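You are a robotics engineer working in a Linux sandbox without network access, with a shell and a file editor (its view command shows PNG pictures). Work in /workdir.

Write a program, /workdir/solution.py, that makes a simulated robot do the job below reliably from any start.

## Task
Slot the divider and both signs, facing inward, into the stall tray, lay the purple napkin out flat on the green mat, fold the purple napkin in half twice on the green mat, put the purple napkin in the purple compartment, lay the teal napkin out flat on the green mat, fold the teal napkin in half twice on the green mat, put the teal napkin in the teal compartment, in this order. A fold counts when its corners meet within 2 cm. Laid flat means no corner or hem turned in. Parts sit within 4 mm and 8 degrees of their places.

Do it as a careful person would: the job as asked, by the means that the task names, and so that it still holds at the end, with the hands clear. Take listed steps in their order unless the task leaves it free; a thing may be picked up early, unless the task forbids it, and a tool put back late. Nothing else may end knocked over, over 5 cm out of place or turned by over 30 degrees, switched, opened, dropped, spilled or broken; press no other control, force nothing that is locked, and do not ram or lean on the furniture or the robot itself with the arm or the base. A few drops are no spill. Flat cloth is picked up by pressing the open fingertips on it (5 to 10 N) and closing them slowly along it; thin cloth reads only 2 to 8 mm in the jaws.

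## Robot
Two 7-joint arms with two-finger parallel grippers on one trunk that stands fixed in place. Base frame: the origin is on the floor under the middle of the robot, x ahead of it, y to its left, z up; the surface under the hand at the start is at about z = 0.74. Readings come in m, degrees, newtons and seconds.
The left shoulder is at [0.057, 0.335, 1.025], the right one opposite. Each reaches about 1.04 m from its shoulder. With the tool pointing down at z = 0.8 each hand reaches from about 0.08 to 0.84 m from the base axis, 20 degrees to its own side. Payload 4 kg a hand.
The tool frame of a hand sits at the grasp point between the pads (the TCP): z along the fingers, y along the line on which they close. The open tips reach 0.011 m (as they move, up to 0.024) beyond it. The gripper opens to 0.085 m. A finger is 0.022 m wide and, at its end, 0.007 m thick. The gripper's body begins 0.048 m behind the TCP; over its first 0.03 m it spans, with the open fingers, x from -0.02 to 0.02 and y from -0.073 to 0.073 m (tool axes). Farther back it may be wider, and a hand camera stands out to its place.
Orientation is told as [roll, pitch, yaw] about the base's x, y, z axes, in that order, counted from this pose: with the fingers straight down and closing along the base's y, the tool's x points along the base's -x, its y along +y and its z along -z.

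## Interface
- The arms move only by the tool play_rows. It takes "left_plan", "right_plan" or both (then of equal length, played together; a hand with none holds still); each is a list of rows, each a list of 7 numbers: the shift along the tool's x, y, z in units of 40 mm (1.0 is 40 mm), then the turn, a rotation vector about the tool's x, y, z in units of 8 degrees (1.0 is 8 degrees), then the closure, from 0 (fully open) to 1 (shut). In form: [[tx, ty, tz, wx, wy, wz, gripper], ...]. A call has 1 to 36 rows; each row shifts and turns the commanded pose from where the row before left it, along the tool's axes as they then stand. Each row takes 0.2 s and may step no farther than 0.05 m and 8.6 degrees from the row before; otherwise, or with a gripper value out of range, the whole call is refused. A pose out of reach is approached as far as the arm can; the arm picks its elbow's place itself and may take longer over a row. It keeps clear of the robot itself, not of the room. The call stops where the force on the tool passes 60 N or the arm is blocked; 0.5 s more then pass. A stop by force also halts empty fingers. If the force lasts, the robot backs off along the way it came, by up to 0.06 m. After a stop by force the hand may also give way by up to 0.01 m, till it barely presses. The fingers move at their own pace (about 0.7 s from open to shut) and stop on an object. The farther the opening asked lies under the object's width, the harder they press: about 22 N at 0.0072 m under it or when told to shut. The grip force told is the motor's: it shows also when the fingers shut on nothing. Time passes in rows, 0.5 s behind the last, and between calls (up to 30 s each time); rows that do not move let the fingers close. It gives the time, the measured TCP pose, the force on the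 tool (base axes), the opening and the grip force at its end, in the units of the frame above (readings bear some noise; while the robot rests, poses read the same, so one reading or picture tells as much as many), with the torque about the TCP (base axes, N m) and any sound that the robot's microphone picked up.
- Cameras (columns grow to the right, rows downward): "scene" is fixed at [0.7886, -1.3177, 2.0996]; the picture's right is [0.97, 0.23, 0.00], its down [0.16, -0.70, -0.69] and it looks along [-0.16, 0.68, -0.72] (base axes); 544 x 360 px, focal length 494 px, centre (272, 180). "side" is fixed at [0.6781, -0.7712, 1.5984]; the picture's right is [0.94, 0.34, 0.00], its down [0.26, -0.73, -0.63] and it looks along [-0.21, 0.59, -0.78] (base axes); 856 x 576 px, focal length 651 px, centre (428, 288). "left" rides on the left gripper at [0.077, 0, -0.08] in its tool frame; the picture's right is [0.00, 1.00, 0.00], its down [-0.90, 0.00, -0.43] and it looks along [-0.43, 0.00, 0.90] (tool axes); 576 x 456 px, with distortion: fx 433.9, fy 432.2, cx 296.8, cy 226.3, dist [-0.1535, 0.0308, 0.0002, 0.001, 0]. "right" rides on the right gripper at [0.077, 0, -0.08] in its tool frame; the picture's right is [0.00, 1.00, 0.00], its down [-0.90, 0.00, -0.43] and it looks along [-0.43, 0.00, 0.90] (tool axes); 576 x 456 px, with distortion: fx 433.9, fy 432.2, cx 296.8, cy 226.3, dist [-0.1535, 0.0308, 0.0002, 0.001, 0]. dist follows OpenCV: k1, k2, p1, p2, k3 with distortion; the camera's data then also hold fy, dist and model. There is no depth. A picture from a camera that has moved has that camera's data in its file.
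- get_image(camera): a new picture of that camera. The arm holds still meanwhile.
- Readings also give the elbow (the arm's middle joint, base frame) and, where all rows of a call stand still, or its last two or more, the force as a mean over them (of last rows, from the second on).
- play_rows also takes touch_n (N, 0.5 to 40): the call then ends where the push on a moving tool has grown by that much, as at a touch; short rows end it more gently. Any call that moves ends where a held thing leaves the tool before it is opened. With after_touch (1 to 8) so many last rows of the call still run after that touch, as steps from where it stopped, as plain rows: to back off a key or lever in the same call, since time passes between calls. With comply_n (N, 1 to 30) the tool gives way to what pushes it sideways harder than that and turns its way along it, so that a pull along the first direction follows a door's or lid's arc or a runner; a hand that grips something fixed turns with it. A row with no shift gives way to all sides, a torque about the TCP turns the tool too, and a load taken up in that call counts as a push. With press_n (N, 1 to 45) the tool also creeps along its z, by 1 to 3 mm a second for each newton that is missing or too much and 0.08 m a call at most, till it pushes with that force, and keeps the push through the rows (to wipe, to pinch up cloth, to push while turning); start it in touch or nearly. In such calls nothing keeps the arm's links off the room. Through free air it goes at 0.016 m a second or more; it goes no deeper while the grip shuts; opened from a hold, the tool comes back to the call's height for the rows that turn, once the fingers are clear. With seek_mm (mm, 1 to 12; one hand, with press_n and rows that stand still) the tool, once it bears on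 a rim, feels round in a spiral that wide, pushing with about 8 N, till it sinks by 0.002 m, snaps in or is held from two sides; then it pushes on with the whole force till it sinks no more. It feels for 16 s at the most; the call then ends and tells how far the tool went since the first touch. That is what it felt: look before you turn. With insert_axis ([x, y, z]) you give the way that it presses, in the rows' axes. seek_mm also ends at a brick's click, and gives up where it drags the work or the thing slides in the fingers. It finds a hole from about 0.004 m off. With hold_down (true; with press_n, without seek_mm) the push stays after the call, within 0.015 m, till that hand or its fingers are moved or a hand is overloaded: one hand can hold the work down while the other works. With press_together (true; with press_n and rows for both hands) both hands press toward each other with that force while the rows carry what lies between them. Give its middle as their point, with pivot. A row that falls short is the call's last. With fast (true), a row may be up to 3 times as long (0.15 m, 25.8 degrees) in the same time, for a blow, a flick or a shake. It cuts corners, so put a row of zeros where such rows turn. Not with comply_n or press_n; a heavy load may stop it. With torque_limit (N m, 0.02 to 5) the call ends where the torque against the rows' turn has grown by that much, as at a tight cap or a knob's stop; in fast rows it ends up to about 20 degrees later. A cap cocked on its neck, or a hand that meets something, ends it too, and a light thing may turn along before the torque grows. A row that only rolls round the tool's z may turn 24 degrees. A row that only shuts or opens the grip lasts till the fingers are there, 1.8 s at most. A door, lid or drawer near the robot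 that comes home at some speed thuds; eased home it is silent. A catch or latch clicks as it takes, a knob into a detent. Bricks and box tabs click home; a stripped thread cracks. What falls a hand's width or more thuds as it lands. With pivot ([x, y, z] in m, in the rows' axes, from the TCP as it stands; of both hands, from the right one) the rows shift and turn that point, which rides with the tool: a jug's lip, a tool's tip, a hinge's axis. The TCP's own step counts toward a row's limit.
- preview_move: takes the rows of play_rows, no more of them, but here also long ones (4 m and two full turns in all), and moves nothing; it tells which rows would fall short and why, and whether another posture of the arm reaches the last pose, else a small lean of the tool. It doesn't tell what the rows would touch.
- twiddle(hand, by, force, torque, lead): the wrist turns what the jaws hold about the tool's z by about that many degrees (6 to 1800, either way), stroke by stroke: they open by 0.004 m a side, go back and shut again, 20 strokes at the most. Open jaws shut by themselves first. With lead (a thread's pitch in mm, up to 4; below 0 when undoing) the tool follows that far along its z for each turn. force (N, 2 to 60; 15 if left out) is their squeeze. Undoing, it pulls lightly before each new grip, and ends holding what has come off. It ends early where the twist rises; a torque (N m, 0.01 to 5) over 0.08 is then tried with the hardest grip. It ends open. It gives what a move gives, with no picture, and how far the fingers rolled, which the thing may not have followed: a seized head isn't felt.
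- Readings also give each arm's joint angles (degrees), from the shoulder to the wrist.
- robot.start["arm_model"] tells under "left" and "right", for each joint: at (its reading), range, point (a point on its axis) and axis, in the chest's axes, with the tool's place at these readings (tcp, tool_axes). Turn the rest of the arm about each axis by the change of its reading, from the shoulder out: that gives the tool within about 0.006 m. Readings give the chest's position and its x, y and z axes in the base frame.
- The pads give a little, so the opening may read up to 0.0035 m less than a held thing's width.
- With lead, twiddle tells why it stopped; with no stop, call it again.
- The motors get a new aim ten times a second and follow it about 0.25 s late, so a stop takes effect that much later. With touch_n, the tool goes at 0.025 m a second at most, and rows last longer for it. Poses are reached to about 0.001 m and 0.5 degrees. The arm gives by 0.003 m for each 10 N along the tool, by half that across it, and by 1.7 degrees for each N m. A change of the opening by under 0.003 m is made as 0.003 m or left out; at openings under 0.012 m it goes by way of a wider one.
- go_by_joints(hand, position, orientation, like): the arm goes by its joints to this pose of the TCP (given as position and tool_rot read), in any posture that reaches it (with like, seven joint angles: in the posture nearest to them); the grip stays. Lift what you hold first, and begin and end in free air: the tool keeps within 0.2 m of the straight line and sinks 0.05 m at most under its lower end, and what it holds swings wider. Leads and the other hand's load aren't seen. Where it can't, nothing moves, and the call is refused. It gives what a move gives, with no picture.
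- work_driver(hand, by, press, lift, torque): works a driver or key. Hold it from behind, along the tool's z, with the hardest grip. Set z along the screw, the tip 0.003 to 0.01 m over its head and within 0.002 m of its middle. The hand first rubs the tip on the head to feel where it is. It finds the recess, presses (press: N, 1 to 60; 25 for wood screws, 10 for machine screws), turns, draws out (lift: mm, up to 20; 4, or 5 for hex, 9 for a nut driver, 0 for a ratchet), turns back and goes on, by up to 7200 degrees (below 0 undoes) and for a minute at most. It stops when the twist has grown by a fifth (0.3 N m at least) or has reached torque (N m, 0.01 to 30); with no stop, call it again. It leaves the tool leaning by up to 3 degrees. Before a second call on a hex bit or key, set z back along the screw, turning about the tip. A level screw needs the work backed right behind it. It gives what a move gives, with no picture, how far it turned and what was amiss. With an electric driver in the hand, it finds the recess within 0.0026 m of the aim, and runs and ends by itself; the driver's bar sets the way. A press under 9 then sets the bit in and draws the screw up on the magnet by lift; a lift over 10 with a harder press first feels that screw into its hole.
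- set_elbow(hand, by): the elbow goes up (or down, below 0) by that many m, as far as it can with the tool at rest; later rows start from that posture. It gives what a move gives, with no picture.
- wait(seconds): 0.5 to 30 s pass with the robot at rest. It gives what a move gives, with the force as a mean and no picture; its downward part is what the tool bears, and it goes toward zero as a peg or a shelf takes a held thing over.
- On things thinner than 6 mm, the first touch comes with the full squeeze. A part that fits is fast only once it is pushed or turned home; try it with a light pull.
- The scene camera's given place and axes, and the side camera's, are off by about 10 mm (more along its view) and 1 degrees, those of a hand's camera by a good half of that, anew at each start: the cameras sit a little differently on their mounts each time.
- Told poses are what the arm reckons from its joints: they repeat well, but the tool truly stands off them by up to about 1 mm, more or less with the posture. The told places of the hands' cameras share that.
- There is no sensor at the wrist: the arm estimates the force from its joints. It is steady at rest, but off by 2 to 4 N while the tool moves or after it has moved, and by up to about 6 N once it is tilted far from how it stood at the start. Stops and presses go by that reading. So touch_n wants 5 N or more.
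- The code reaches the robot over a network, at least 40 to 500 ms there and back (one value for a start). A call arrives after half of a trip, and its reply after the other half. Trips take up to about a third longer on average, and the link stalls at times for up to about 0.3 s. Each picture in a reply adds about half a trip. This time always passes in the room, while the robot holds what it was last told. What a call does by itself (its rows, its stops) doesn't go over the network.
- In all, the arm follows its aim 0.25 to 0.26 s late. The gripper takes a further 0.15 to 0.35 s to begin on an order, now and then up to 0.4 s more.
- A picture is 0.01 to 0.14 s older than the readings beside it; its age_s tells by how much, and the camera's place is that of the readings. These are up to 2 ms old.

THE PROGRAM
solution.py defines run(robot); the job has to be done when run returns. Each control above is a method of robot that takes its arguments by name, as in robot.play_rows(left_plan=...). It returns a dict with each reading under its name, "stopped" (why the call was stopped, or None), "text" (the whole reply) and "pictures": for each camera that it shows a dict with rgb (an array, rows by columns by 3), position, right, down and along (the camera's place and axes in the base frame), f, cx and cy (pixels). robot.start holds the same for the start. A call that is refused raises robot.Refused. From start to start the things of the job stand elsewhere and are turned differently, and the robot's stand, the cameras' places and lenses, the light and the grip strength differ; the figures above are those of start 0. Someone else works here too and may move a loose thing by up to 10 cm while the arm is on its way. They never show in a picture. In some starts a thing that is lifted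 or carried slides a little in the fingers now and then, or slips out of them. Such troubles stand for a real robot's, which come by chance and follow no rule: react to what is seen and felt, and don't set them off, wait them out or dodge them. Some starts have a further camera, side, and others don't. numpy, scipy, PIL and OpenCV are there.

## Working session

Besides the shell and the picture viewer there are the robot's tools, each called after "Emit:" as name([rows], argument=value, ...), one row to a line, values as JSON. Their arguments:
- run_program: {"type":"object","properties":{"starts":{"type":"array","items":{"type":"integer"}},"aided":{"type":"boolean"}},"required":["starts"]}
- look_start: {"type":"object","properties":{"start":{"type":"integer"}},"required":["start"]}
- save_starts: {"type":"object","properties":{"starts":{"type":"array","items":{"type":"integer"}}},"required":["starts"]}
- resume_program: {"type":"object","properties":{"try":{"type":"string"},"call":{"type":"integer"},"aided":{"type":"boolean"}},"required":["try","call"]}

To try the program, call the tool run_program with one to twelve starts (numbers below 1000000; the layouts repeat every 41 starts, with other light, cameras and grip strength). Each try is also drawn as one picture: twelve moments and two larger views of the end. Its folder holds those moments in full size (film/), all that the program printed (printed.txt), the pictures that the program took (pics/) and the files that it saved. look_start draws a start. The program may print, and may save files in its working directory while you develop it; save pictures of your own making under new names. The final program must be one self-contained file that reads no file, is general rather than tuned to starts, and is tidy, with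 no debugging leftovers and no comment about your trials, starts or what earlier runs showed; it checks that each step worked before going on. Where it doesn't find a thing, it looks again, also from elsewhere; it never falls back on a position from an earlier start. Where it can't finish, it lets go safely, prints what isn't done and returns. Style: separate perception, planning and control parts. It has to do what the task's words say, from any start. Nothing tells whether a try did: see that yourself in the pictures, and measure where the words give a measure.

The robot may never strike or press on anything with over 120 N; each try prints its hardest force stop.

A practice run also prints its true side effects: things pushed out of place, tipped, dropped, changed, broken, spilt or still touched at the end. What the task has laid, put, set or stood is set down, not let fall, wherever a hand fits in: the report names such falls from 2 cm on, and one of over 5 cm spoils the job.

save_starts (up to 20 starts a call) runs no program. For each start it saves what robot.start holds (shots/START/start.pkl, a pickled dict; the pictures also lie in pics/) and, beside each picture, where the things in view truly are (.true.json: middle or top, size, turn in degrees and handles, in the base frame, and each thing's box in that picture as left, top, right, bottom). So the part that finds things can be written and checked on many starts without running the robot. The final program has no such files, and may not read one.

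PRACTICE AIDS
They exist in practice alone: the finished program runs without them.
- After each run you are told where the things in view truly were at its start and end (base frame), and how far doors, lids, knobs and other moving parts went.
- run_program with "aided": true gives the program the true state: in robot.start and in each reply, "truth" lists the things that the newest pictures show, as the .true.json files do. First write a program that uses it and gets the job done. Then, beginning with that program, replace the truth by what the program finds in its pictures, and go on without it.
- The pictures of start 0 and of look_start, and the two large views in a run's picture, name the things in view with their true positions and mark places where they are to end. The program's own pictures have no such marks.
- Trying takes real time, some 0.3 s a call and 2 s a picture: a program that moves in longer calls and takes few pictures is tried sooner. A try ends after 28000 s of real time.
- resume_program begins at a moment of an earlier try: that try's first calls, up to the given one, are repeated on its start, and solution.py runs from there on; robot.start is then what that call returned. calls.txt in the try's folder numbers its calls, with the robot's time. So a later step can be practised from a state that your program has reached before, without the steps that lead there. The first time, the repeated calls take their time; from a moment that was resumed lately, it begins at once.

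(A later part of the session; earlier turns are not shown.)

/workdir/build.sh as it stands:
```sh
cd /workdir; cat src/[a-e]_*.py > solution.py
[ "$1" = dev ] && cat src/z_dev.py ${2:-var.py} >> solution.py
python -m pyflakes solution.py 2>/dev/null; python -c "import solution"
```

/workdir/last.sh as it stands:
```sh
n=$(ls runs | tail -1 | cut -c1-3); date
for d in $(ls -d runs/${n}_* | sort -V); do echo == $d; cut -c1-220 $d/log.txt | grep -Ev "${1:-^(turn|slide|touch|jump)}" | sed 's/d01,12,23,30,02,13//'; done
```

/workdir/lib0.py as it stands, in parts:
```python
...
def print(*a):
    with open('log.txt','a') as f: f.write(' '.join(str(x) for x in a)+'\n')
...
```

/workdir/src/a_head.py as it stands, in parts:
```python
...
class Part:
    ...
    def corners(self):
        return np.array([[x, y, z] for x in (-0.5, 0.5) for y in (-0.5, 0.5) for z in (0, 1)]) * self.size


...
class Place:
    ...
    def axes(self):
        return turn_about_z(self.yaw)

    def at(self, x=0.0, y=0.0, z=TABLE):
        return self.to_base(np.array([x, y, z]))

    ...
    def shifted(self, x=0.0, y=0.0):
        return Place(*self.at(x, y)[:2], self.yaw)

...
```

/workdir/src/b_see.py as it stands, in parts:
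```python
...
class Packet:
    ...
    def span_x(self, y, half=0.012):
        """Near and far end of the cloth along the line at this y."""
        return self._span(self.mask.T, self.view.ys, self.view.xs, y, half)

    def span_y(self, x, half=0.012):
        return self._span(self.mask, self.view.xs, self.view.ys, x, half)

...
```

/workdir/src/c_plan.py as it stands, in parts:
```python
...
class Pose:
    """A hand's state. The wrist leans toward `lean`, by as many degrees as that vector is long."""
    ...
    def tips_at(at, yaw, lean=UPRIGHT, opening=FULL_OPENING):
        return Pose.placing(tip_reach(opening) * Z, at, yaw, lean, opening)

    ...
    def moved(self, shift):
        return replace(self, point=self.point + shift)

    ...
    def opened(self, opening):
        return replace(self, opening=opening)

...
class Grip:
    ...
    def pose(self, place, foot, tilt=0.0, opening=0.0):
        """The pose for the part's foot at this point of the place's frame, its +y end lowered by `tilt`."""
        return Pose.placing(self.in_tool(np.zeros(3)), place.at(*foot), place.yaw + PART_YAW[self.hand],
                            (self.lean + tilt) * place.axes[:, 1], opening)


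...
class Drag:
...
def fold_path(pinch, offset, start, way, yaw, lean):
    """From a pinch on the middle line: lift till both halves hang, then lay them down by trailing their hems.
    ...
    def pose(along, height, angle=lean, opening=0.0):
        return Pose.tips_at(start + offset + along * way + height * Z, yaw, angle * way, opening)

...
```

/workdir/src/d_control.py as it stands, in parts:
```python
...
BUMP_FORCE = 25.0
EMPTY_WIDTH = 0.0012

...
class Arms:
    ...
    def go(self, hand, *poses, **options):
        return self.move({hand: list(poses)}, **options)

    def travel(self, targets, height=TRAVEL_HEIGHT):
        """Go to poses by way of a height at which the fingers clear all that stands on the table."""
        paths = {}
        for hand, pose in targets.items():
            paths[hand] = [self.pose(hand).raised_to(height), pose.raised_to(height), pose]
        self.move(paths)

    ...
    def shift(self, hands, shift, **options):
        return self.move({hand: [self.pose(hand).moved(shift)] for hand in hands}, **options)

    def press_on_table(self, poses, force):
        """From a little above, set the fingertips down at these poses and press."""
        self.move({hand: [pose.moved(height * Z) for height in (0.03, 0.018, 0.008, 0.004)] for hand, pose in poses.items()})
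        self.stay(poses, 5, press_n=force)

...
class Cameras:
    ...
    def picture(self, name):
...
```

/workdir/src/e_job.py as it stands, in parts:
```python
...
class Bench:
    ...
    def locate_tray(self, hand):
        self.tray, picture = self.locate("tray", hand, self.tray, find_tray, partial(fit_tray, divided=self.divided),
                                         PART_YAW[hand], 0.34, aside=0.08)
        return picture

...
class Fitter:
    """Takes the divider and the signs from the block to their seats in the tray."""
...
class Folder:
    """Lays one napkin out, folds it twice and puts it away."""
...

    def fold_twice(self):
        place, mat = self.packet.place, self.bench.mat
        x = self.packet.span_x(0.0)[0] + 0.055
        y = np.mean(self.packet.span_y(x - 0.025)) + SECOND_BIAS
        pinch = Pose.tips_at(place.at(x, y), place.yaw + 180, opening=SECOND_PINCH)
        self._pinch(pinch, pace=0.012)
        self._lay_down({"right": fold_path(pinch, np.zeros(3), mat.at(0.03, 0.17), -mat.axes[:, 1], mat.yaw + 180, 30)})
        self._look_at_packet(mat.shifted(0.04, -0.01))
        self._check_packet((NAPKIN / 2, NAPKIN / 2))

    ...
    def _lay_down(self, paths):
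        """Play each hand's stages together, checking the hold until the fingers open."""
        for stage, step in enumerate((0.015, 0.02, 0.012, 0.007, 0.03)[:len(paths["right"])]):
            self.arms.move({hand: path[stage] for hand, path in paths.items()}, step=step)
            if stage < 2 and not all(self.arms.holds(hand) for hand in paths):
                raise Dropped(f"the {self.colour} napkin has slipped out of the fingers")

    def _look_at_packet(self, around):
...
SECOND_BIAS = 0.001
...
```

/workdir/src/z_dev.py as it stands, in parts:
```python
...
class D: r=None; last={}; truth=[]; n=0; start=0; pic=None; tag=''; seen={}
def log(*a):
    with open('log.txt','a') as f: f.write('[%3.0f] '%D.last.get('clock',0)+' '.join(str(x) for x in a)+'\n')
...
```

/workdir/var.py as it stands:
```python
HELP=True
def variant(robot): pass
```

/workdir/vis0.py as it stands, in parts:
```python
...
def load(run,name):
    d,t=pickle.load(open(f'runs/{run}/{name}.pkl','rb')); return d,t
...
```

```bash
cd /workdir && bash last.sh '(fit_tray.*[^D]$|fit_block.*[^D]$|fit_napkin.*[^D]$|lower to|over |mid |sign_offset|divider_rise|in tray|END|changed)' | grep -v "fit_.*\] $" | cut -c1-170
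```

```text
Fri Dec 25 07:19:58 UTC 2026
== runs/024_start1
[ 35] cal (array([ 5.6,  0.2, -8.9]), array([-0.4, -0.2,  0.1]), array([-0. ,  0.5,  0. ]))
[ 60] cal (array([ 2.7, -1.4, -1.2]), array([ 0.2,  0.6, -0.2]), array([ 1. ,  1.1, -0. ]))
[109] SEAT divider [-0.  0.  0.] -90.0 0
[141] SEAT first sign [0. 0. 0.] -90.0 0
[172] SEAT second sign [ 0. -0.  0.] -90.0 0
[179]    hem_stray 101_le 1.1
[197]    hem_stray 109_le 1.3
[197] LAY_OUT purple (-139,140,0) (-140,-140,0) (139,-140,0) (140,140,0) top 0 open 1.00 GAP 280
[218]    pinch [0.002, 0.0017]
[241] FOLD_ONCE purple (0,140,1) (0,-139,1) (0,-140,0) (0,139,0) top 13 open 0.49 GAP 1 span [129. 280.] yaw -0.0
[252]    pinch [0.002]
[269] FOLD_TWICE purple (-1,-1,1) (1,-3,0) (0,3,1) (0,1,1) top 17 open 0.23 GAP 6 span [128. 131.] yaw 2.0
[289]    pinch [0.002]
[305] PUT_AWAY purple (-2,-2,6) (1,-1,5) (0,3,6) (0,0,6) top 25 open 0.22 GAP 5
[311]    hem_stray 156_le 0.8
[331]    hem_stray 164_le 0.9
[350]    hem_stray 172_le 1.3
[350] LAY_OUT teal (-141,139,0) (-139,-141,0) (141,-139,0) (139,141,0) top 0 open 1.00 GAP 280
[370]    pinch [0.0017, 0.0028]
[393] FOLD_ONCE teal (3,141,1) (-5,-139,1) (-2,-141,0) (4,139,0) top 9 open 0.51 GAP 3 span [138. 282.] yaw -1.8
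[403]    pinch [0.002]
[420] FOLD_TWICE teal (-1,0,2) (-2,-3,0) (2,5,0) (1,-1,1) top 17 open 0.26 GAP 9 span [136. 140.] yaw -0.6
[441]    pinch [0.002]
[456] PUT_AWAY teal (0,-1,7) (-1,-1,5) (-2,4,5) (2,-2,7) top 27 open 0.23 GAP 8
== runs/024_start2
[ 27] cal (array([ -0. ,  -5.9, -15.8]), array([-0.2, -0.1,  0.2]), array([ 0. ,  0.6, -0. ]))
[ 49] cal (array([5.4, 4.9, 9.2]), array([ 0.1,  0.3, -0.4]), array([-0.5,  0.8,  0. ]))
[ 56]    find_block 028_sc None BAD
[ 56]    find_block 029_si None BAD
[ 62]    find_block 031_ri None BAD
[ 65]    find_block 033_ri None BAD
[106] SEAT divider [-0. -1.  0.] -90.0 0
[135] SEAT first sign [ 0. -1.  0.] -90.0 0
[164] SEAT second sign [ 0. -1.  0.] -90.0 0
[164]    find_napkin 105_sc None BAD
[172]    hem_stray 111_le 2.0
[189]    hem_stray 119_le 1.5
[189] LAY_OUT purple (-140,140,0) (-140,-140,0) (140,-140,0) (140,140,0) top 0 open 1.00 GAP 280
[208]    pinch [0.002, 0.0016]
[230] FOLD_ONCE purple (2,140,1) (-1,-140,1) (-2,-140,0) (2,140,0) top 9 open 0.51 GAP 1 span [135. 279.] yaw -0.9
[239]    pinch [0.002]
[256] FOLD_TWICE purple (-5,-4,1) (1,1,0) (2,5,0) (1,0,1) top 34 open 0.23 GAP 12 span [133. 135.] yaw 0.7
[274]    pinch [0.002]
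[289] PUT_AWAY purple (-5,-11,6) (0,4,5) (0,7,5) (6,0,6) top 30 open 0.23 GAP 19
[289]    find_napkin 163_sc None BAD
[289]    find_napkin 164_si None BAD
[294]    find_napkin 166_ri None BAD
[297]    find_napkin 168_ri None BAD
[300]    find_napkin 170_ri None BAD
[310]    hem_stray 175_le 1.7
[328]    hem_stray 183_le 1.4
[345]    hem_stray 191_le 1.4
[345] LAY_OUT teal (-140,140,0) (-140,-140,0) (140,-140,0) (140,140,0) top 0 open 1.00 GAP 280
[364]    pinch [0.0016, 0.002]
[386] FOLD_ONCE teal (0,140,0) (1,-140,1) (0,-140,0) (0,140,0) top 9 open 0.53 GAP 2 span [140. 280.] yaw 0.0
[401]    pinch [0.002]
[418] FOLD_TWICE teal (-2,0,1) (1,-3,0) (3,3,1) (-1,0,1) top 17 open 0.26 GAP 6 span [142. 136.] yaw 1.3
[440]    pinch [0.002]
[455] PUT_AWAY teal (-3,-1,7) (1,-1,5) (1,1,6) (1,2,6) top 25 open 0.24 GAP 6
== runs/024_start3
[ 34] cal (array([ 2.4, -2.1, -0.6]), array([-0.2,  0. ,  0.6]), array([-0.4,  0.7,  0. ]))
[ 56] cal (array([  2. ,   4.8, -11.4]), array([-0.3, -0.4,  0.2]), array([-0.9,  1. ,  0. ]))
[102] SEAT divider [-0.  0.  0.] -90.0 0
[120]    stop 68 stopped in row 5 (right hand): the held thing left the tool; the comma
== runs/024_start4
[ 34] cal (array([ 0.4, -0.8,  6.9]), array([-0.1, -0.2, -0.5]), array([-0.5,  0.1,  0.1]))
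[ 57] cal (array([ 1.4, -3.8, -6.1]), array([-0.3,  0.5, -0.2]), array([-0.3, -0.1, -0.1]))
[ 64]    find_block 028_sc None BAD
[ 64]    find_block 029_si None BAD
[107] SEAT divider [1. 0. 0.] -90.0 0
[136] SEAT first sign [0. 1. 0.] -90.0 0
[166] SEAT second sign [0. 1. 0.] -90.0 0
[166]    find_napkin 101_sc None BAD
[172]    hem_stray 105_le 1.5
[191]    hem_stray 113_le 1.8
[191] LAY_OUT purple (-138,141,0) (-141,-137,0) (138,-141,0) (141,138,0) top 0 open 1.00 GAP 280
[211]    pinch [0.0019, 0.0015]
[233] FOLD_ONCE purple (4,141,1) (-4,-139,0) (-1,-141,0) (1,139,0) top 8 open 0.52 GAP 3 span [138. 282.] yaw -1.2
[252]    pinch [0.0019]
[271] FOLD_TWICE purple (0,0,1) (0,-3,0) (1,4,0) (-1,0,1) top 21 open 0.25 GAP 8 span [134. 142.] yaw 0.2
[289]    pinch [0.0019]
[305] PUT_AWAY purple (1,0,6) (-2,-4,5) (-1,3,6) (1,0,6) top 30 open 0.24 GAP 8
[305]    find_napkin 157_sc None BAD
[305]    find_napkin 158_si None BAD
[310]    find_napkin 160_ri None BAD
[321]    hem_stray 165_le 1.1
[340]    hem_stray 173_le 1.1
[358]    hem_stray 181_le 1.7
[358] LAY_OUT teal (-139,140,0) (-140,-139,0) (139,-140,0) (140,139,0) top 0 open 1.00 GAP 280
[378]    pinch [0.0015, 0.0015]
[401] FOLD_ONCE teal (-1,140,1) (-2,-139,1) (2,-140,0) (1,139,0) top 9 open 0.53 GAP 4 span [140. 282.] yaw -0.4
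[412]    pinch [0.0019]
[429] FOLD_TWICE teal (-2,0,2) (5,-3,0) (-3,4,1) (0,0,1) top 22 open 0.25 GAP 11 span [137. 144.] yaw -5.0
[448]    pinch [0.0015]
[463] PUT_AWAY teal (-16,-16,6) (-4,-11,5) (6,16,25) (14,13,21) top 49 open 0.24 GAP 45
== runs/024_start5
[ 31] cal (array([0.3, 0.8, 6.6]), array([-0.2, -0.2, -0.1]), array([ 0.1, -0.8,  0. ]))
[ 52] cal (array([-2.5, -6.1, -6.4]), array([-0.2, -0.2, -0.3]), array([0.9, 0. , 0. ]))
[ 96] SEAT divider [-0.  1.  0.] -90.0 0
[123] SEAT first sign [ 0. -1.  0.] -90.0 0
[150] SEAT second sign [ 0. -1.  0.] -90.0 0
[156]    hem_stray 101_le 1.0
[173]    hem_stray 109_le 1.8
[173] LAY_OUT purple (-140,140,0) (-140,-139,0) (139,-140,0) (139,139,0) top 0 open 1.00 GAP 280
[191]    pinch [0.002, 0.0028]
[212] FOLD_ONCE purple (4,140,1) (3,-139,1) (-2,-140,0) (-4,139,0) top 11 open 0.50 GAP 9 span [137. 280.] yaw 0.4
[227]    pinch [0.002]
[245] FOLD_TWICE purple (8,2,3) (-1,-3,1) (-10,-2,2) (2,4,2) top 20 open 0.25 GAP 19 span [137. 141.] yaw 3.2
[262]    pinch [0.0016]
[277] PUT_AWAY purple (-1,-8,7) (-5,-9,6) (-6,7,9) (11,10,9) top 28 open 0.24 GAP 26
[284]    hem_stray 156_le 0.8
[302]    hem_stray 164_le 1.3
[319]    hem_stray 172_le 1.6
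[319] LAY_OUT teal (-139,140,0) (-139,-140,0) (140,-140,0) (140,140,0) top 0 open 1.00 GAP 279
[338]    pinch [0.0016, 0.002]
[361] FOLD_ONCE teal (-1,140,1) (0,-140,1) (0,-140,0) (0,140,0) top 9 open 0.52 GAP 1 span [140. 282.] yaw 0.4
[375]    pinch [0.0024]
[393] FOLD_TWICE teal (-1,0,2) (1,-3,0) (0,3,1) (0,0,1) top 23 open 0.27 GAP 7 span [138. 145.] yaw -2.4
[411]    pinch [0.002]
[426] PUT_AWAY teal (0,-1,6) (0,-1,5) (0,3,6) (1,-1,6) top 31 open 0.24 GAP 5
== runs/024_start6
[ 34] cal (array([ 6.2, -3.3, -0.5]), array([-0.2,  0.5, -0.3]), array([ 0.3, -0. , -0.1]))
[ 55] cal (array([ 0.4, -4.2,  1.8]), array([ 0.3, -0.3, -0.2]), array([-1.3,  0.2,  0. ]))
[ 98] SEAT divider [1. 0. 0.] -90.0 0
[125] SEAT first sign [0. 0. 0.] -90.0 0
[152] SEAT second sign [0. 1. 0.] -90.0 0
[152]    find_napkin 098_sc None BAD
[158]    hem_stray 102_le 1.1
[174]    hem_stray 110_le 1.3
[174] LAY_OUT purple (-140,140,0) (-140,-140,0) (140,-140,0) (140,140,0) top 0 open 1.00 GAP 280
[193]    pinch [0.0016, 0.0021]
[215] FOLD_ONCE purple (1,140,1) (0,-139,1) (0,-140,0) (0,139,0) top 7 open 0.52 GAP 1 span [138. 280.] yaw -0.3
[230]    pinch [0.0023]
[246] FOLD_TWICE purple (-3,-2,1) (0,-1,0) (4,4,1) (-1,-1,1) top 15 open 0.26 GAP 10 span [142. 139.] yaw 2.0
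[264]    pinch [0.0021]
[278] PUT_AWAY purple (-7,-6,7) (3,0,5) (1,3,6) (2,2,6) top 26 open 0.24 GAP 13
[284]    hem_stray 157_le 19.0
[302]    hem_stray 165_le 0.8
[318]    hem_stray 173_le 1.3
[318] LAY_OUT teal (-139,140,0) (-140,-139,0) (139,-140,0) (140,139,0) top 0 open 1.00 GAP 280
[333]    pinch [0.0016, 0.0016]
[355] FOLD_ONCE teal (1,141,1) (-3,-139,1) (1,-141,0) (0,139,0) top 9 open 0.50 GAP 5 span [133. 282.] yaw -0.9
[370]    pinch [0.0021]
[386] FOLD_TWICE teal (-1,0,1) (0,-4,0) (4,6,1) (-3,-1,1) top 21 open 0.24 GAP 12 span [129. 143.] yaw -1.2
[403]    pinch [0.0021]
[417] PUT_AWAY teal (1,0,7) (-7,-7,5) (3,6,6) (2,0,6) top 31 open 0.23 GAP 17
== runs/024_start7
[ 35] cal (array([ -0.1,   2.6, -11.6]), array([-0.1,  0. , -0.2]), array([-0.6, -0.2, -0. ]))
[ 59] cal (array([ 1.4,  4.4, -7. ]), array([-0.2, -0.3,  0. ]), array([-0.9,  0.5,  0.1]))
[111] SEAT divider [-0. -1.  0.] -90.0 0
[143] SEAT first sign [0. 0. 0.] -90.0 0
[188] SEAT second sign [-0.1  0.6  0. ] -89.0 0
[195]    hem_stray 102_le 1.5
[213]    hem_stray 110_le 1.4
[213] LAY_OUT purple (-140,140,0) (-140,-140,0) (140,-140,0) (140,140,0) top 0 open 1.00 GAP 280
[234]    pinch [0.0019, 0.0017]
[257] FOLD_ONCE purple (1,141,1) (-1,-139,0) (0,-141,0) (-1,139,0) top 13 open 0.49 GAP 3 span [130.  280.5] yaw 0.1
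[268]    pinch [0.0019]
[285] FOLD_TWICE purple (-1,0,1) (-4,-10,0) (8,9,0) (-2,0,1) top 22 open 0.24 GAP 23 span [129. 145.] yaw 0.1
[304]    pinch [0.0019]
[320] PUT_AWAY purple (0,0,6) (-6,-10,5) (6,10,5) (0,0,6) top 28 open 0.23 GAP 24
[327]    hem_stray 157_le 0.9
[346]    hem_stray 165_le 1.2
[364]    hem_stray 173_le 1.3
[364] LAY_OUT teal (-138,141,0) (-140,-139,0) (137,-141,0) (141,139,0) top 0 open 1.00 GAP 280
[385]    pinch [0.0019, 0.0019]
[408] FOLD_ONCE teal (1,140,1) (-1,-139,1) (-1,-140,0) (0,139,0) top 8 open 0.53 GAP 1 span [140. 281.] yaw -0.2
[422]    pinch [0.0019]
[440] FOLD_TWICE teal (-46,-32,0) (7,-14,16) (-18,-18,3) (56,64,2) top 51 open 0.23 GAP 141 span [119. 166.] yaw -8.0
== runs/024_start8
[ 31] cal (array([-2.5,  5.4, -2.3]), array([0. , 0.1, 0.2]), array([-0.7, -0.1,  0. ]))
[ 52] cal (array([-3.5,  0.9, 13.6]), array([ 0.1, -0.2,  0. ]), array([ 0.1, -0.7, -0. ]))
[ 91] SEAT divider [-0.  0.  0.] -90.0 0
[117] SEAT first sign [0. 0. 0.] -90.0 0
[142] SEAT second sign [ 0. -1.  0.] -90.0 0
[148]    hem_stray 101_le 1.6
[164]    hem_stray 109_le 1.4
[164] LAY_OUT purple (-140,139,0) (-139,-140,0) (140,-139,0) (139,140,0) top 0 open 1.00 GAP 280
[182]    pinch [0.0014, 0.0022]
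[202] FOLD_ONCE purple (-1,140,1) (1,-140,1) (1,-140,0) (0,140,0) top 7 open 0.52 GAP 1 span [139. 280.] yaw 0.3
[217]    pinch [0.0022]
[233] FOLD_TWICE purple (-8,-7,6) (8,-1,0) (-18,-2,0) (18,11,1) top 20 open 0.25 GAP 38 span [135. 148.] yaw 0.6
[250]    pinch [0.0014]
[264] PUT_AWAY purple (-20,-23,7) (4,-9,5) (-7,11,6) (25,21,9) top 33 open 0.25 GAP 64
[270]    hem_stray 156_le 0.9
[287]    hem_stray 164_le 1.2
[303]    hem_stray 172_le 1.3
[303] LAY_OUT teal (-140,139,0) (-139,-140,0) (139,-139,0) (139,140,0) top 0 open 1.00 GAP 280
[318]    pinch [0.0014, 0.0014]
[338] FOLD_ONCE teal (0,140,1) (0,-139,1) (0,-140,0) (0,139,0) top 10 open 0.50 GAP 1 span [135. 280.] yaw -0.0
[352]    pinch [0.0022]
[368] FOLD_TWICE teal (-41,-21,0) (12,-2,2) (-1,12,0) (30,11,2) top 46 open 0.22 GAP 79 span [127. 157.] yaw -8.2
== runs/024_start13
[ 32] cal (array([-1.3, -4.4, -6.1]), array([ 0.5, -0. ,  0.1]), array([0.1, 0.1, 0.1]))
[ 52] cal (array([ 0.2, -1.2, 10. ]), array([0. , 0.1, 0.5]), array([-0.5,  0.3,  0.1]))
[ 77]    stop 42 stopped in row 3 (right hand): the held thing left the tool; the comma
[ 78]    stop 43 stopped in row 2 (right hand): the held thing left the tool; the comma
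== runs/024_start15
[ 33] cal (array([  0.4,  -4.8, -12.2]), array([-0.2, -0. , -0.2]), array([-0.9, -0.7,  0.1]))
[ 54] cal (array([-3.5,  0.9, -6.8]), array([0.7, 0.1, 0.1]), array([-1. , -2.3,  0.1]))
[ 60]    fit_tray 027_ri [-2.  -2.5  0. ] BAD
[ 67]    fit_tray 032_ri [-2.  -2.6  0.1] BAD
[ 99]    fit_tray 055_ri [-2.1 -2.5 -0.4] BAD
[ 99] SEAT divider [-0.  0.  0.] -90.0 0
[100]    fit_tray 057_ri [-2.3 -2.5 -0.4] BAD
[128]    fit_tray 076_ri [-2.5 -2.4 -0.4] BAD
[128] SEAT first sign [-1. -1.  0.] -90.0 0
[129]    fit_tray 078_ri [-2.4 -2.5 -0.4] BAD
[151]    stop 93 stopped in row 2 (right hand): it sank and bears again, or is held fro
[157]    fit_tray 098_ri [-1.9 -3.1  0. ] BAD
[157] SEAT second sign [ 0. -0.  0.] -90.0 0
[162]    hem_stray 102_le 1.3
[179]    hem_stray 110_le 1.5
[179] LAY_OUT purple (-140,139,0) (-139,-140,0) (140,-139,0) (139,140,0) top 0 open 1.00 GAP 280
[198]    pinch [0.002, 0.0016]
[220] FOLD_ONCE purple (0,141,1) (0,-138,0) (2,-141,0) (-2,138,0) top 10 open 0.50 GAP 4 span [136. 282.] yaw 0.1
[229]    pinch [0.0016]
[245] FOLD_TWICE purple (-60,-22,0) (9,5,1) (1,-2,0) (49,19,0) top 52 open 0.23 GAP 117 span [143. 174.] yaw -10.4
== runs/024_start16
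[ 34] cal (array([ -4.9,  -1.2, -10.1]), array([ 0.1, -0.4, -0.1]), array([ 0.6, -0.1,  0.2]))
[ 56] cal (array([-3.4, -0.6,  1.9]), array([-0.6, -0.2,  0.2]), array([-1.7,  0.3,  0. ]))
[ 63]    find_block 028_sc [-502.   52.    0.] BAD
[ 68]    find_block 030_ri None BAD
[ 68]    find_block 031_si [-499.   25.    0.] BAD
[ 70]    find_block 033_ri None BAD
[ 74]    find_block 035_ri None BAD
[ 76]    find_block 037_ri None BAD
[117] SEAT divider [-1. -1.  0.] -90.0 0
[146] SEAT first sign [-1.  1.  0.] -90.0 0
[175] SEAT second sign [-1. -0.  0.] -90.0 0
[181]    hem_stray 112_le 1.2
[198]    hem_stray 120_le 1.9
[198] LAY_OUT purple (-138,141,0) (-140,-139,0) (138,-141,0) (141,139,0) top 0 open 1.00 GAP 280
[218]    pinch [0.0019, 0.0019]
[240] FOLD_ONCE purple (0,140,1) (0,-140,0) (0,-140,0) (0,140,0) top 9 open 0.52 GAP 1 span [140. 281.] yaw 0.0
[251]    pinch [0.0019]
[267] FOLD_TWICE purple (-3,-1,1) (1,-1,0) (1,1,0) (1,1,1) top 19 open 0.25 GAP 5 span [143. 140.] yaw 0.3
[284]    pinch [0.0019]
[299] PUT_AWAY purple (-4,-3,7) (3,2,5) (0,1,5) (1,0,6) top 28 open 0.24 GAP 9
[305]    hem_stray 167_le 1.4
[323]    hem_stray 175_le 1.0
[340]    hem_stray 183_le 1.9
[340] LAY_OUT teal (-140,139,0) (-139,-140,0) (140,-139,0) (139,140,0) top 0 open 1.00 GAP 280
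[356]    pinch [0.0017, 0.0017]
[378] FOLD_ONCE teal (-2,139,1) (4,-140,1) (0,-139,0) (-2,140,0) top 11 open 0.51 GAP 4 span [140. 281.] yaw 0.3
[392]    pinch [0.0019]
[409] FOLD_TWICE teal (-18,-20,0) (18,1,0) (4,10,1) (-4,8,1) top 29 open 0.23 GAP 43 span [134. 132.] yaw 3.3
[427]    pinch [0.0019]
[442] PUT_AWAY teal (-27,-43,5) (12,-12,5) (10,26,6) (4,28,7) top 44 open 0.23 GAP 79
== runs/024_start18
[ 29] cal (array([ 1.5, -3.5, -4.3]), array([-0.2, -0.4,  0.1]), array([-0.4, -0.3, -0. ]))
[ 50] cal (array([0.1, 2.8, 8.8]), array([-0.4, -0.6,  0.3]), array([ 0.6, -0.7,  0.1]))
[101] SEAT divider [-0.  0.  0.] -90.0 0
[135] SEAT first sign [ 0. -1.  0.] -90.0 0
[170] SEAT second sign [0. 0. 0.] -90.0 0
[170]    find_napkin 103_sc None BAD
[177]    hem_stray 106_le 1.4
[195]    hem_stray 114_le 1.4
[195] LAY_OUT purple (-140,139,0) (-139,-140,0) (140,-139,0) (139,140,0) top 0 open 1.00 GAP 280
[213]    pinch [0.0016, 0.002]
[225]    REACH 128 ['_lay_down', 'fold_once', 'w']
[234] FOLD_ONCE purple (-2,139,1) (0,-140,1) (0,-140,0) (0,139,0) top 11 open 0.49 GAP 3 span [135. 280.] yaw 0.7
[248]    pinch [0.002]
[265] FOLD_TWICE purple (-1,-2,2) (-5,-2,0) (1,4,3) (5,0,2) top 21 open 0.24 GAP 10 span [135. 134.] yaw 0.7
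[286]    pinch [0.0024]
[300] PUT_AWAY purple (-3,-6,7) (-3,0,5) (1,7,7) (4,-2,7) top 27 open 0.23 GAP 14
[306]    hem_stray 161_le 0.8
[324]    hem_stray 169_le 1.1
[341]    hem_stray 177_le 1.4
[341] LAY_OUT teal (-139,139,0) (-140,-140,0) (139,-140,0) (140,139,0) top 0 open 1.00 GAP 279
[356]    pinch [0.0016, 0.0016]
[369]    REACH 191 ['_lay_down', 'fold_once', 'w']
[378] FOLD_ONCE teal (0,141,1) (0,-138,1) (2,-141,0) (-2,138,0) top 10 open 0.50 GAP 4 span [135. 281.] yaw 0.4
[387]    pinch [0.002]
[404] FOLD_TWICE teal (0,1,2) (-2,-5,0) (0,2,1) (0,1,1) top 27 open 0.25 GAP 8 span [132. 141.] yaw -0.3
[424]    pinch [0.0024]
[438] PUT_AWAY teal (0,0,7) (-4,-6,5) (-1,4,6) (4,0,6) top 30 open 0.23 GAP 11
```

```bash
cd /workdir && for s in 7 8 15 16; do ls runs/024_start$s/*packet*.png; done; ls runs/024_start7; cat mont.py
```

```text
runs/024_start7/128_ri_look_at_packet.png
runs/024_start7/139_ri_look_at_packet.png
runs/024_start7/143_ri_look_at_packet.png
runs/024_start7/191_ri_look_at_packet.png
runs/024_start7/202_ri_look_at_packet.png
runs/024_start8/127_ri_look_at_packet.png
runs/024_start8/138_ri_look_at_packet.png
runs/024_start8/142_ri_look_at_packet.png
runs/024_start8/190_ri_look_at_packet.png
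runs/024_start8/201_ri_look_at_packet.png
runs/024_start15/128_ri_look_at_packet.png
runs/024_start15/139_ri_look_at_packet.png
runs/024_start16/138_ri_look_at_packet.png
runs/024_start16/149_ri_look_at_packet.png
runs/024_start16/153_ri_look_at_packet.png
runs/024_start16/201_ri_look_at_packet.png
runs/024_start16/212_ri_look_at_packet.png
runs/024_start16/216_ri_look_at_packet.png
001_sc_set_up.pkl
001_sc_set_up.png
005_le_calibrate.pkl
005_le_calibrate.png
007_le_calibrate.pkl
007_le_calibrate.png
009_le_calibrate.pkl
009_le_calibrate.png
011_le_calibrate.pkl
011_le_calibrate.png
013_le_calibrate.pkl
013_le_calibrate.png
016_ri_calibrate.pkl
016_ri_calibrate.png
018_ri_calibrate.pkl
018_ri_calibrate.png
020_ri_calibrate.pkl
020_ri_calibrate.png
022_ri_calibrate.pkl
022_ri_calibrate.png
024_ri_calibrate.pkl
024_ri_calibrate.png
025_sc_leads.pkl
025_sc_leads.png
027_ri_locate_tray.pkl
027_ri_locate_tray.png
028_sc_leads.pkl
028_sc_leads.png
030_ri_locate_block.pkl
030_ri_locate_block.png
032_ri_locate_tray.pkl
032_ri_locate_tray.png
034_ri_locate_block.pkl
034_ri_locate_block.png
036_ri_take.pkl
036_ri_take.png
045_ri_hover.pkl
045_ri_hover.png
055_ri_locate_tray.pkl
055_ri_locate_tray.png
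057_ri_locate_tray.pkl
057_ri_locate_tray.png
059_ri_locate_block.pkl
059_ri_locate_block.png
061_ri_take.pkl
061_ri_take.png
070_ri_hover.pkl
070_ri_hover.png
076_ri_locate_tray.pkl
076_ri_locate_tray.png
078_ri_locate_tray.pkl
078_ri_locate_tray.png
080_ri_locate_block.pkl
080_ri_locate_block.png
082_ri_take.pkl
082_ri_take.png
091_ri_hover.pkl
091_ri_hover.png
098_ri_locate_tray.pkl
098_ri_locate_tray.png
099_sc_leads.pkl
099_sc_leads.png
102_le_look_at_napkin.pkl
102_le_look_at_napkin.png
104_le_undisturbed.pkl
104_le_undisturbed.png
110_le_look_at_napkin.pkl
110_le_look_at_napkin.png
112_le_pinch_middle_line.pkl
112_le_pinch_middle_line.png
114_ri_pinch_middle_line.pkl
114_ri_pinch_middle_line.png
116_le_undisturbed.pkl
116_le_undisturbed.png
117_ri_undisturbed.pkl
117_ri_undisturbed.png
128_ri_look_at_packet.pkl
128_ri_look_at_packet.png
139_ri_look_at_packet.pkl
139_ri_look_at_packet.png
141_ri_locate_tray.pkl
141_ri_locate_tray.png
143_ri_look_at_packet.pkl
143_ri_look_at_packet.png
153_ri_put_away.pkl
153_ri_put_away.png
154_sc_leads.pkl
154_sc_leads.png
157_le_look_at_napkin.pkl
157_le_look_at_napkin.png
159_le_undisturbed.pkl
159_le_undisturbed.png
165_le_look_at_napkin.pkl
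165_le_look_at_napkin.png
167_le_undisturbed.pkl
167_le_undisturbed.png
173_le_look_at_napkin.pkl
173_le_look_at_napkin.png
175_le_pinch_middle_line.pkl
175_le_pinch_middle_line.png
177_ri_pinch_middle_line.pkl
177_ri_pinch_middle_line.png
179_le_undisturbed.pkl
179_le_undisturbed.png
180_ri_undisturbed.pkl
180_ri_undisturbed.png
191_ri_look_at_packet.pkl
191_ri_look_at_packet.png
202_ri_look_at_packet.pkl
202_ri_look_at_packet.png
calls.txt
film
film.png
log.txt
pics
printed.txt
solution.py
import sys,cv2,numpy as np
def mont(files,out,cols=3,scale=1.0,labels=None):
    ims=[cv2.imread(f) if isinstance(f,str) else f for f in files]
    h=max(i.shape[0] for i in ims); w=max(i.shape[1] for i in ims)
    h=int(h*scale); w=int(w*scale)
    rows=(len(ims)+cols-1)//cols
    M=np.zeros((rows*h,cols*w,3),np.uint8)
    for k,i in enumerate(ims):
        s=min(h/i.shape[0],w/i.shape[1])
        j=cv2.resize(i,(int(i.shape[1]*s),int(i.shape[0]*s)),interpolation=cv2.INTER_AREA if s<1 else cv2.INTER_CUBIC)
        lab=labels[k] if labels else (files[k][-28:] if isinstance(files[k],str) else str(k))
        cv2.putText(j,lab,(3,14),0,0.45,(0,0,0),3);cv2.putText(j,lab,(3,14),0,0.45,(0,255,255),1)
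        r,c=divmod(k,cols); M[r*h:r*h+j.shape[0],c*w:c*w+j.shape[1]]=j
    cv2.imwrite(out,M)
if __name__=='__main__':
    mont(sys.argv[4:],sys.argv[1],int(sys.argv[2]),float(sys.argv[3]))
```

```bash
cd /workdir && R=runs/024_start; python mont.py v/a.png 4 0.75 ${R}7/191_ri*.png ${R}8/190_ri*.png ${R}15/128_ri*.png ${R}16/201_ri*.png ${R}7/202_ri*.png ${R}8/201_ri*.png ${R}15/139_ri*.png ${R}16/212_ri*.png  ${R}7/139_ri*.png ${R}8/138_ri*.png ${R}1/*_ri_look_at_packet.png  2>&1 | tail -1
```

```text
(no output)
```

View /workdir/v/a.png

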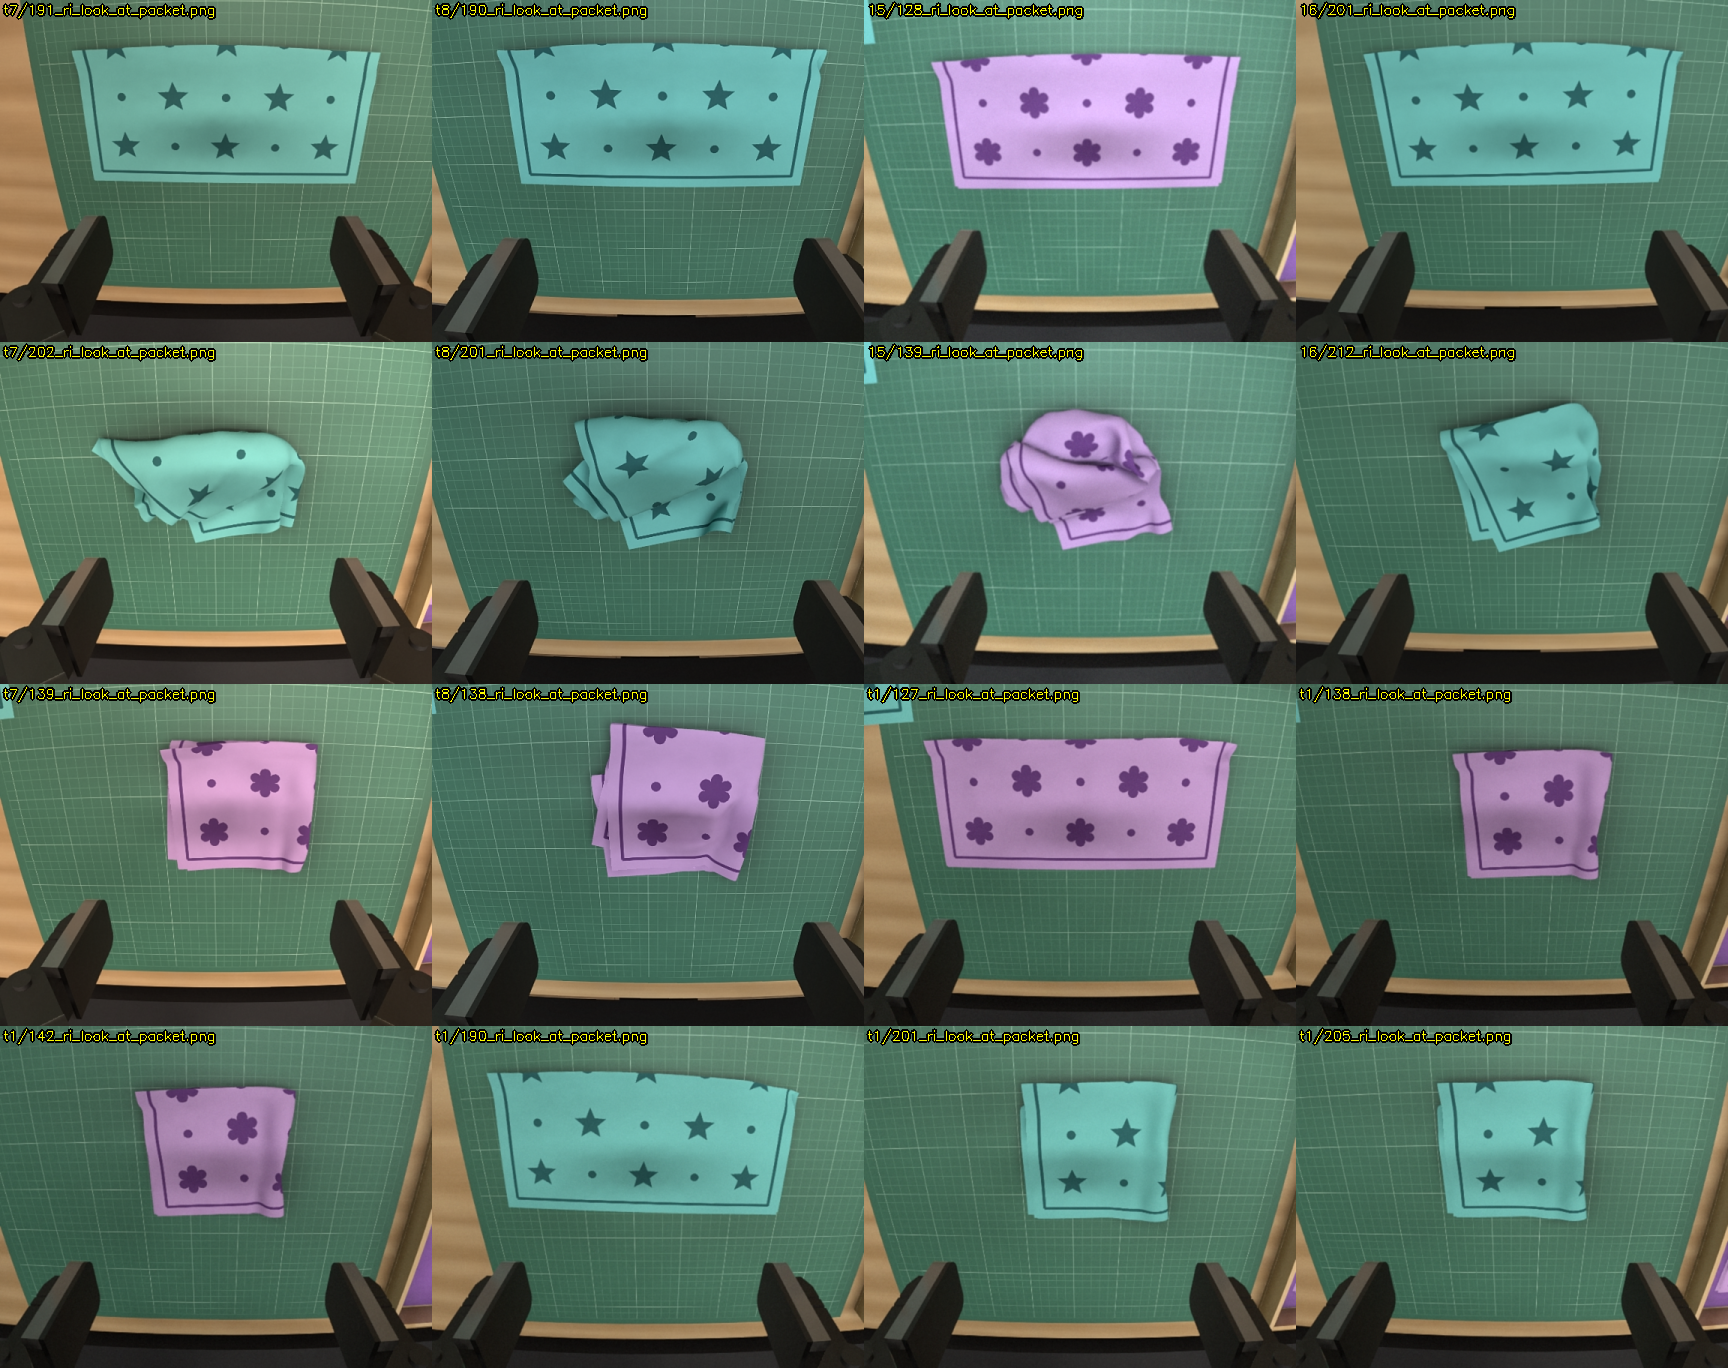

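```bash
cd /workdir && python -c "
import pickle
d=pickle.load(open('shots/0/start.pkl','rb'))
for h in ('left','right'):
    m=d['arm_model'][h]; print(h,[j['range'] for j in m['joints']] if 'joints' in m else m)
"; cat dv.py; sed -n 55,75p runs/024_start3/calls.txt | cut -c1-200
```

```text
left {'at': [-30.8, 33.62, -51.74, 82.98, 26.69, 76.08, 157.3], 'range': [[-175.0, 175.0], [-126.0, 126.0], [-175.0, 175.0], [2.0, 145.0], [-175.0, 175.0], [-117.0, 117.0], [-175.0, 175.0]], 'point': [[0.06, 0.33, -0.1284], [0.0572, 0.3346, 0.0], [0.154, 0.3997, 0.1752], [0.2525, 0.4539, 0.3531], [0.4379, 0.3707, 0.3062], [0.5328, 0.3311, 0.281], [0.5332, 0.331, 0.1135]], 'axis': [[0.0, 0.0, -1.0], [-0.5121, 0.8589, 0.0], [0.4756, 0.2835, 0.8327], [0.2445, 0.8667, -0.4347], [0.8968, -0.3726, -0.2385], [0.384, 0.9233, 0.0016], [0.0025, 0.0007, -1.0]], 'slides': [False, False, False, False, False, False, False], 'tcp': [0.5336, 0.3311, -0.0285], 'tool_axes': [[-1.0, -0.002, -0.0025], [-0.002, 1.0, 0.0007], [0.0025, 0.0007, -1.0]]}
right {'at': [-27.74, 5.4, 13.88, 97.54, -1.33, 77.09, -138.21], 'range': [[-175.0, 175.0], [-126.0, 126.0], [-175.0, 175.0], [2.0, 145.0], [-175.0, 175.0], [-117.0, 117.0], [-175.0, 175.0]], 'point': [[0.06, -0.33, -0.1284], [0.0575, -0.3348, 0.0], [0.0721, -0.3496, 0.2094], [0.0938, -0.3541, 0.4187], [0.2495, -0.4849, 0.3725], [0.3265, -0.5537, 0.349], [0.3269, -0.5538, 0.1816]], 'axis': [[0.0, 0.0, 1.0], [0.4654, 0.8851, 0.0], [-0.0834, 0.0438, -0.9956], [0.6632, 0.7481, -0.0226], [-0.7264, 0.6507, 0.2213], [0.6672, 0.7449, 0.0], [-0.0017, 0.0015, 1.0]], 'slides': [False, False, False, False, False, False, False], 'tcp': [0.3272, -0.5541, 0.0395], 'tool_axes': [[-1.0, 0.001, -0.0017], [0.001, 1.0, -0.0015], [0.0017, -0.0015, -1.0]]}
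import sys,time,os,pickle,glob
exec(open('/workdir/src/a_head.py').read()+open('/workdir/src/b_see.py').read()+open('/workdir/src/c_plan.py').read())
from mont import mont
np.set_printoptions(suppress=True,linewidth=200,precision=1)
def L(f,raw=False):
    d,t,o,mo,cast,tag=pickle.load(open(f.replace('.png','.pkl'),'rb'))
    p=Picture(d,np.zeros(6) if mo is None or raw else mo,np.zeros(3) if cast is None else cast); p.truth=t or []; p.o=o; p.tag=tag; p.f=f
    if 'fy' in d: p.hide_fingers()
    return p
def G(pat): return sorted(glob.glob('/workdir/runs/'+pat+'.pkl'))
def TT(p,name): return [t for t in p.truth if t['name']==name]
def TP(p,name):
    t=TT(p,name)
    if not t: return None
    t=t[0]
    if 'napkin' in name:
        k=np.array(t['own_corners'])[:,:2]; d=k[3]-k[0]+k[2]-k[1]; return Place(*k.mean(0),np.degrees(np.arctan2(d[1],d[0])))
    return Place(*t.get('centre',t.get('top'))[:2],(t['yaw']+180)%180-90)
def perr(p,t): return None if p is None else np.array([(p.x-t.x)*1000,(p.y-t.y)*1000,p.yaw-t.yaw])
def draw(p,sets=(),z=1,gain=1):
    im=cv2.resize(np.clip(p.rgb[...,::-1]*gain,0,255).astype(np.uint8),None,fx=z,fy=z,interpolation=cv2.INTER_CUBIC)
    for pts,c in sets:
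        for u in pts: cv2.circle(im,tuple(int(round(v)) for v in (u+0.5)*z-0.5),1,c,-1)
    return im
_cal={}
def LC(f):
    """with a fresh calibration"""
    p=L(f); r=os.path.dirname(f); h=os.path.basename(f)[4:6]
    if h in('le','ri'):
        if (r,h) not in _cal:
            ps=[L(g,1) for g in sorted(glob.glob(r+f'/*{h}_calib*.pkl'))[:4]]; _cal[r,h]=calibrate(ps[:3],ps[3],TP(ps[1],'green mat'),0.0853)[0]
        p.set_mount(_cal[r,h])
    return p
def TB(p):
    if TT(p,'sign block'): return TP(p,'sign block')
    sg=[t for t in TT(p,'stall sign') if abs(t['foot_top_z'][0]-0.746)<0.002 and t['tilt']<5]
    t=max(sg,key=lambda t:t['centre'][1]); return Place(*t['centre'][:2],t['yaw']+90).shifted(0.022,-0.048)
55 102.6 s get_image
56 104.2 s play_rows
57 104.4 s get_image
58 107.5 s play_rows
59 107.9 s get_image
60 110.2 s play_rows
61 110.5 s get_image
62 111.5 s play_rows
63 113.5 s play_rows
64 114.4 s play_rows
65 115.9 s play_rows
66 117.0 s play_rows
67 118.4 s play_rows
68 119.8 s play_rows
69 121.8 s play_rows
70 122.8 s play_rows
71 126.3 s play_rows
```

```bash
cd /workdir && cat > vc.py <<'E'
HELP=True
def cloth_only():
    def fit(s,part):
        if s.bench.tray is None: s.bench.locate_tray('right')
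    Fitter.fit=fit
    Folder._check_packet=lambda s,size:None
def pick(s,names): return names[(STARTS.index(D.start)*2+(s.colour=='teal')+STARTS.index(D.start)*2//len(names))%len(names)]
def rewrap(fn,g):
    def w(s):
        D.tag=s.colour+' '+fn
        try: g(s)
        finally: log(fn.upper(),getattr(s,'v',''),s.colour,corners(s.colour))
    setattr(Folder,fn,w)
E
cat > v25.py <<'E'
STARTS=[0,9,10,11,12,14,17,19,20,21,22,23]
def fold_twice(self):
    v=self.v=pick(self,'ABCD')
    place, mat, arms = self.packet.place, self.bench.mat, self.arms
    w,pace,f,dx={'A':(.030,.085,12,.063),'B':(.057,.085,12,.063),'C':(.057,.012,10,.058),'D':(.085,.012,10,.063)}[v]
    near,far=self.packet.span_x(0.0); x=near+dx
    y = np.mean(self.packet.span_y(x - 0.025)) + SECOND_BIAS
    if v=='C':
        seed=Pose.tips_at(place.at(far-0.02, y), place.yaw + 180, opening=0.057)
        arms.travel({"right": seed.moved(0.04 * Z)}); arms.press_on_table({"right": seed}, 10)
        h=arms.pose('right'); arms.go('right',h,h,h.opened(0.05),h.opened(0.043),h.opened(0.043),h.opened(0.043),press_n=10)
        arms.shift(['right'],0.04*Z,step=0.01); self.cameras.picture('right')
    pinch = Pose.tips_at(place.at(x, y), place.yaw + 180, opening=w)
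    if v=='C': arms.go('right',pinch.moved(0.04*Z))
    else: arms.travel({"right": pinch.moved(0.04 * Z)})
    arms.press_on_table({"right": pinch}, f); arms.pinch(["right"], f, pace); self.cameras.picture('right')
    self._lay_down({"right": fold_path(pinch, np.zeros(3), mat.at(0.03, 0.17), -mat.axes[:, 1], mat.yaw + 180, 30)})
    self._look_at_packet(mat.shifted(0.04, -0.01))
def variant(robot):
    cloth_only(); rewrap('fold_twice',fold_twice); globals()['EMPTY_WIDTH']=0.0006
E
cat vc.py v25.py > var.py; ./build.sh dev; cat > cl.sh <<'E'
n=${1:-$(ls runs | tail -1 | cut -c1-3)}; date
for d in $(ls -d runs/${n}_* | sort -V); do echo == $d; grep -E "${2:-pinch|FOLD|PUT|Error|REACH|stop|BAD}" $d/log.txt | grep -v "find_" | sed -E 's/^\[ *[0-9]+\] +//; s/ span.*//; s/FOLD_ONCE (purple|teal).*top/F1 top/; s/FOLD_TWICE/F2/; s/PUT_AWAY/ST/; s/ open [0-9.]+//; s/0\.00//g; s/purple|teal//' | tr '\n' ' ' | sed -E 's/(ST[^G]*GAP [0-9]+)/\1\n/g' | cut -c1-330; cat $d/printed.txt | cut -c1-100; done
E
```

```text
(no output)
```

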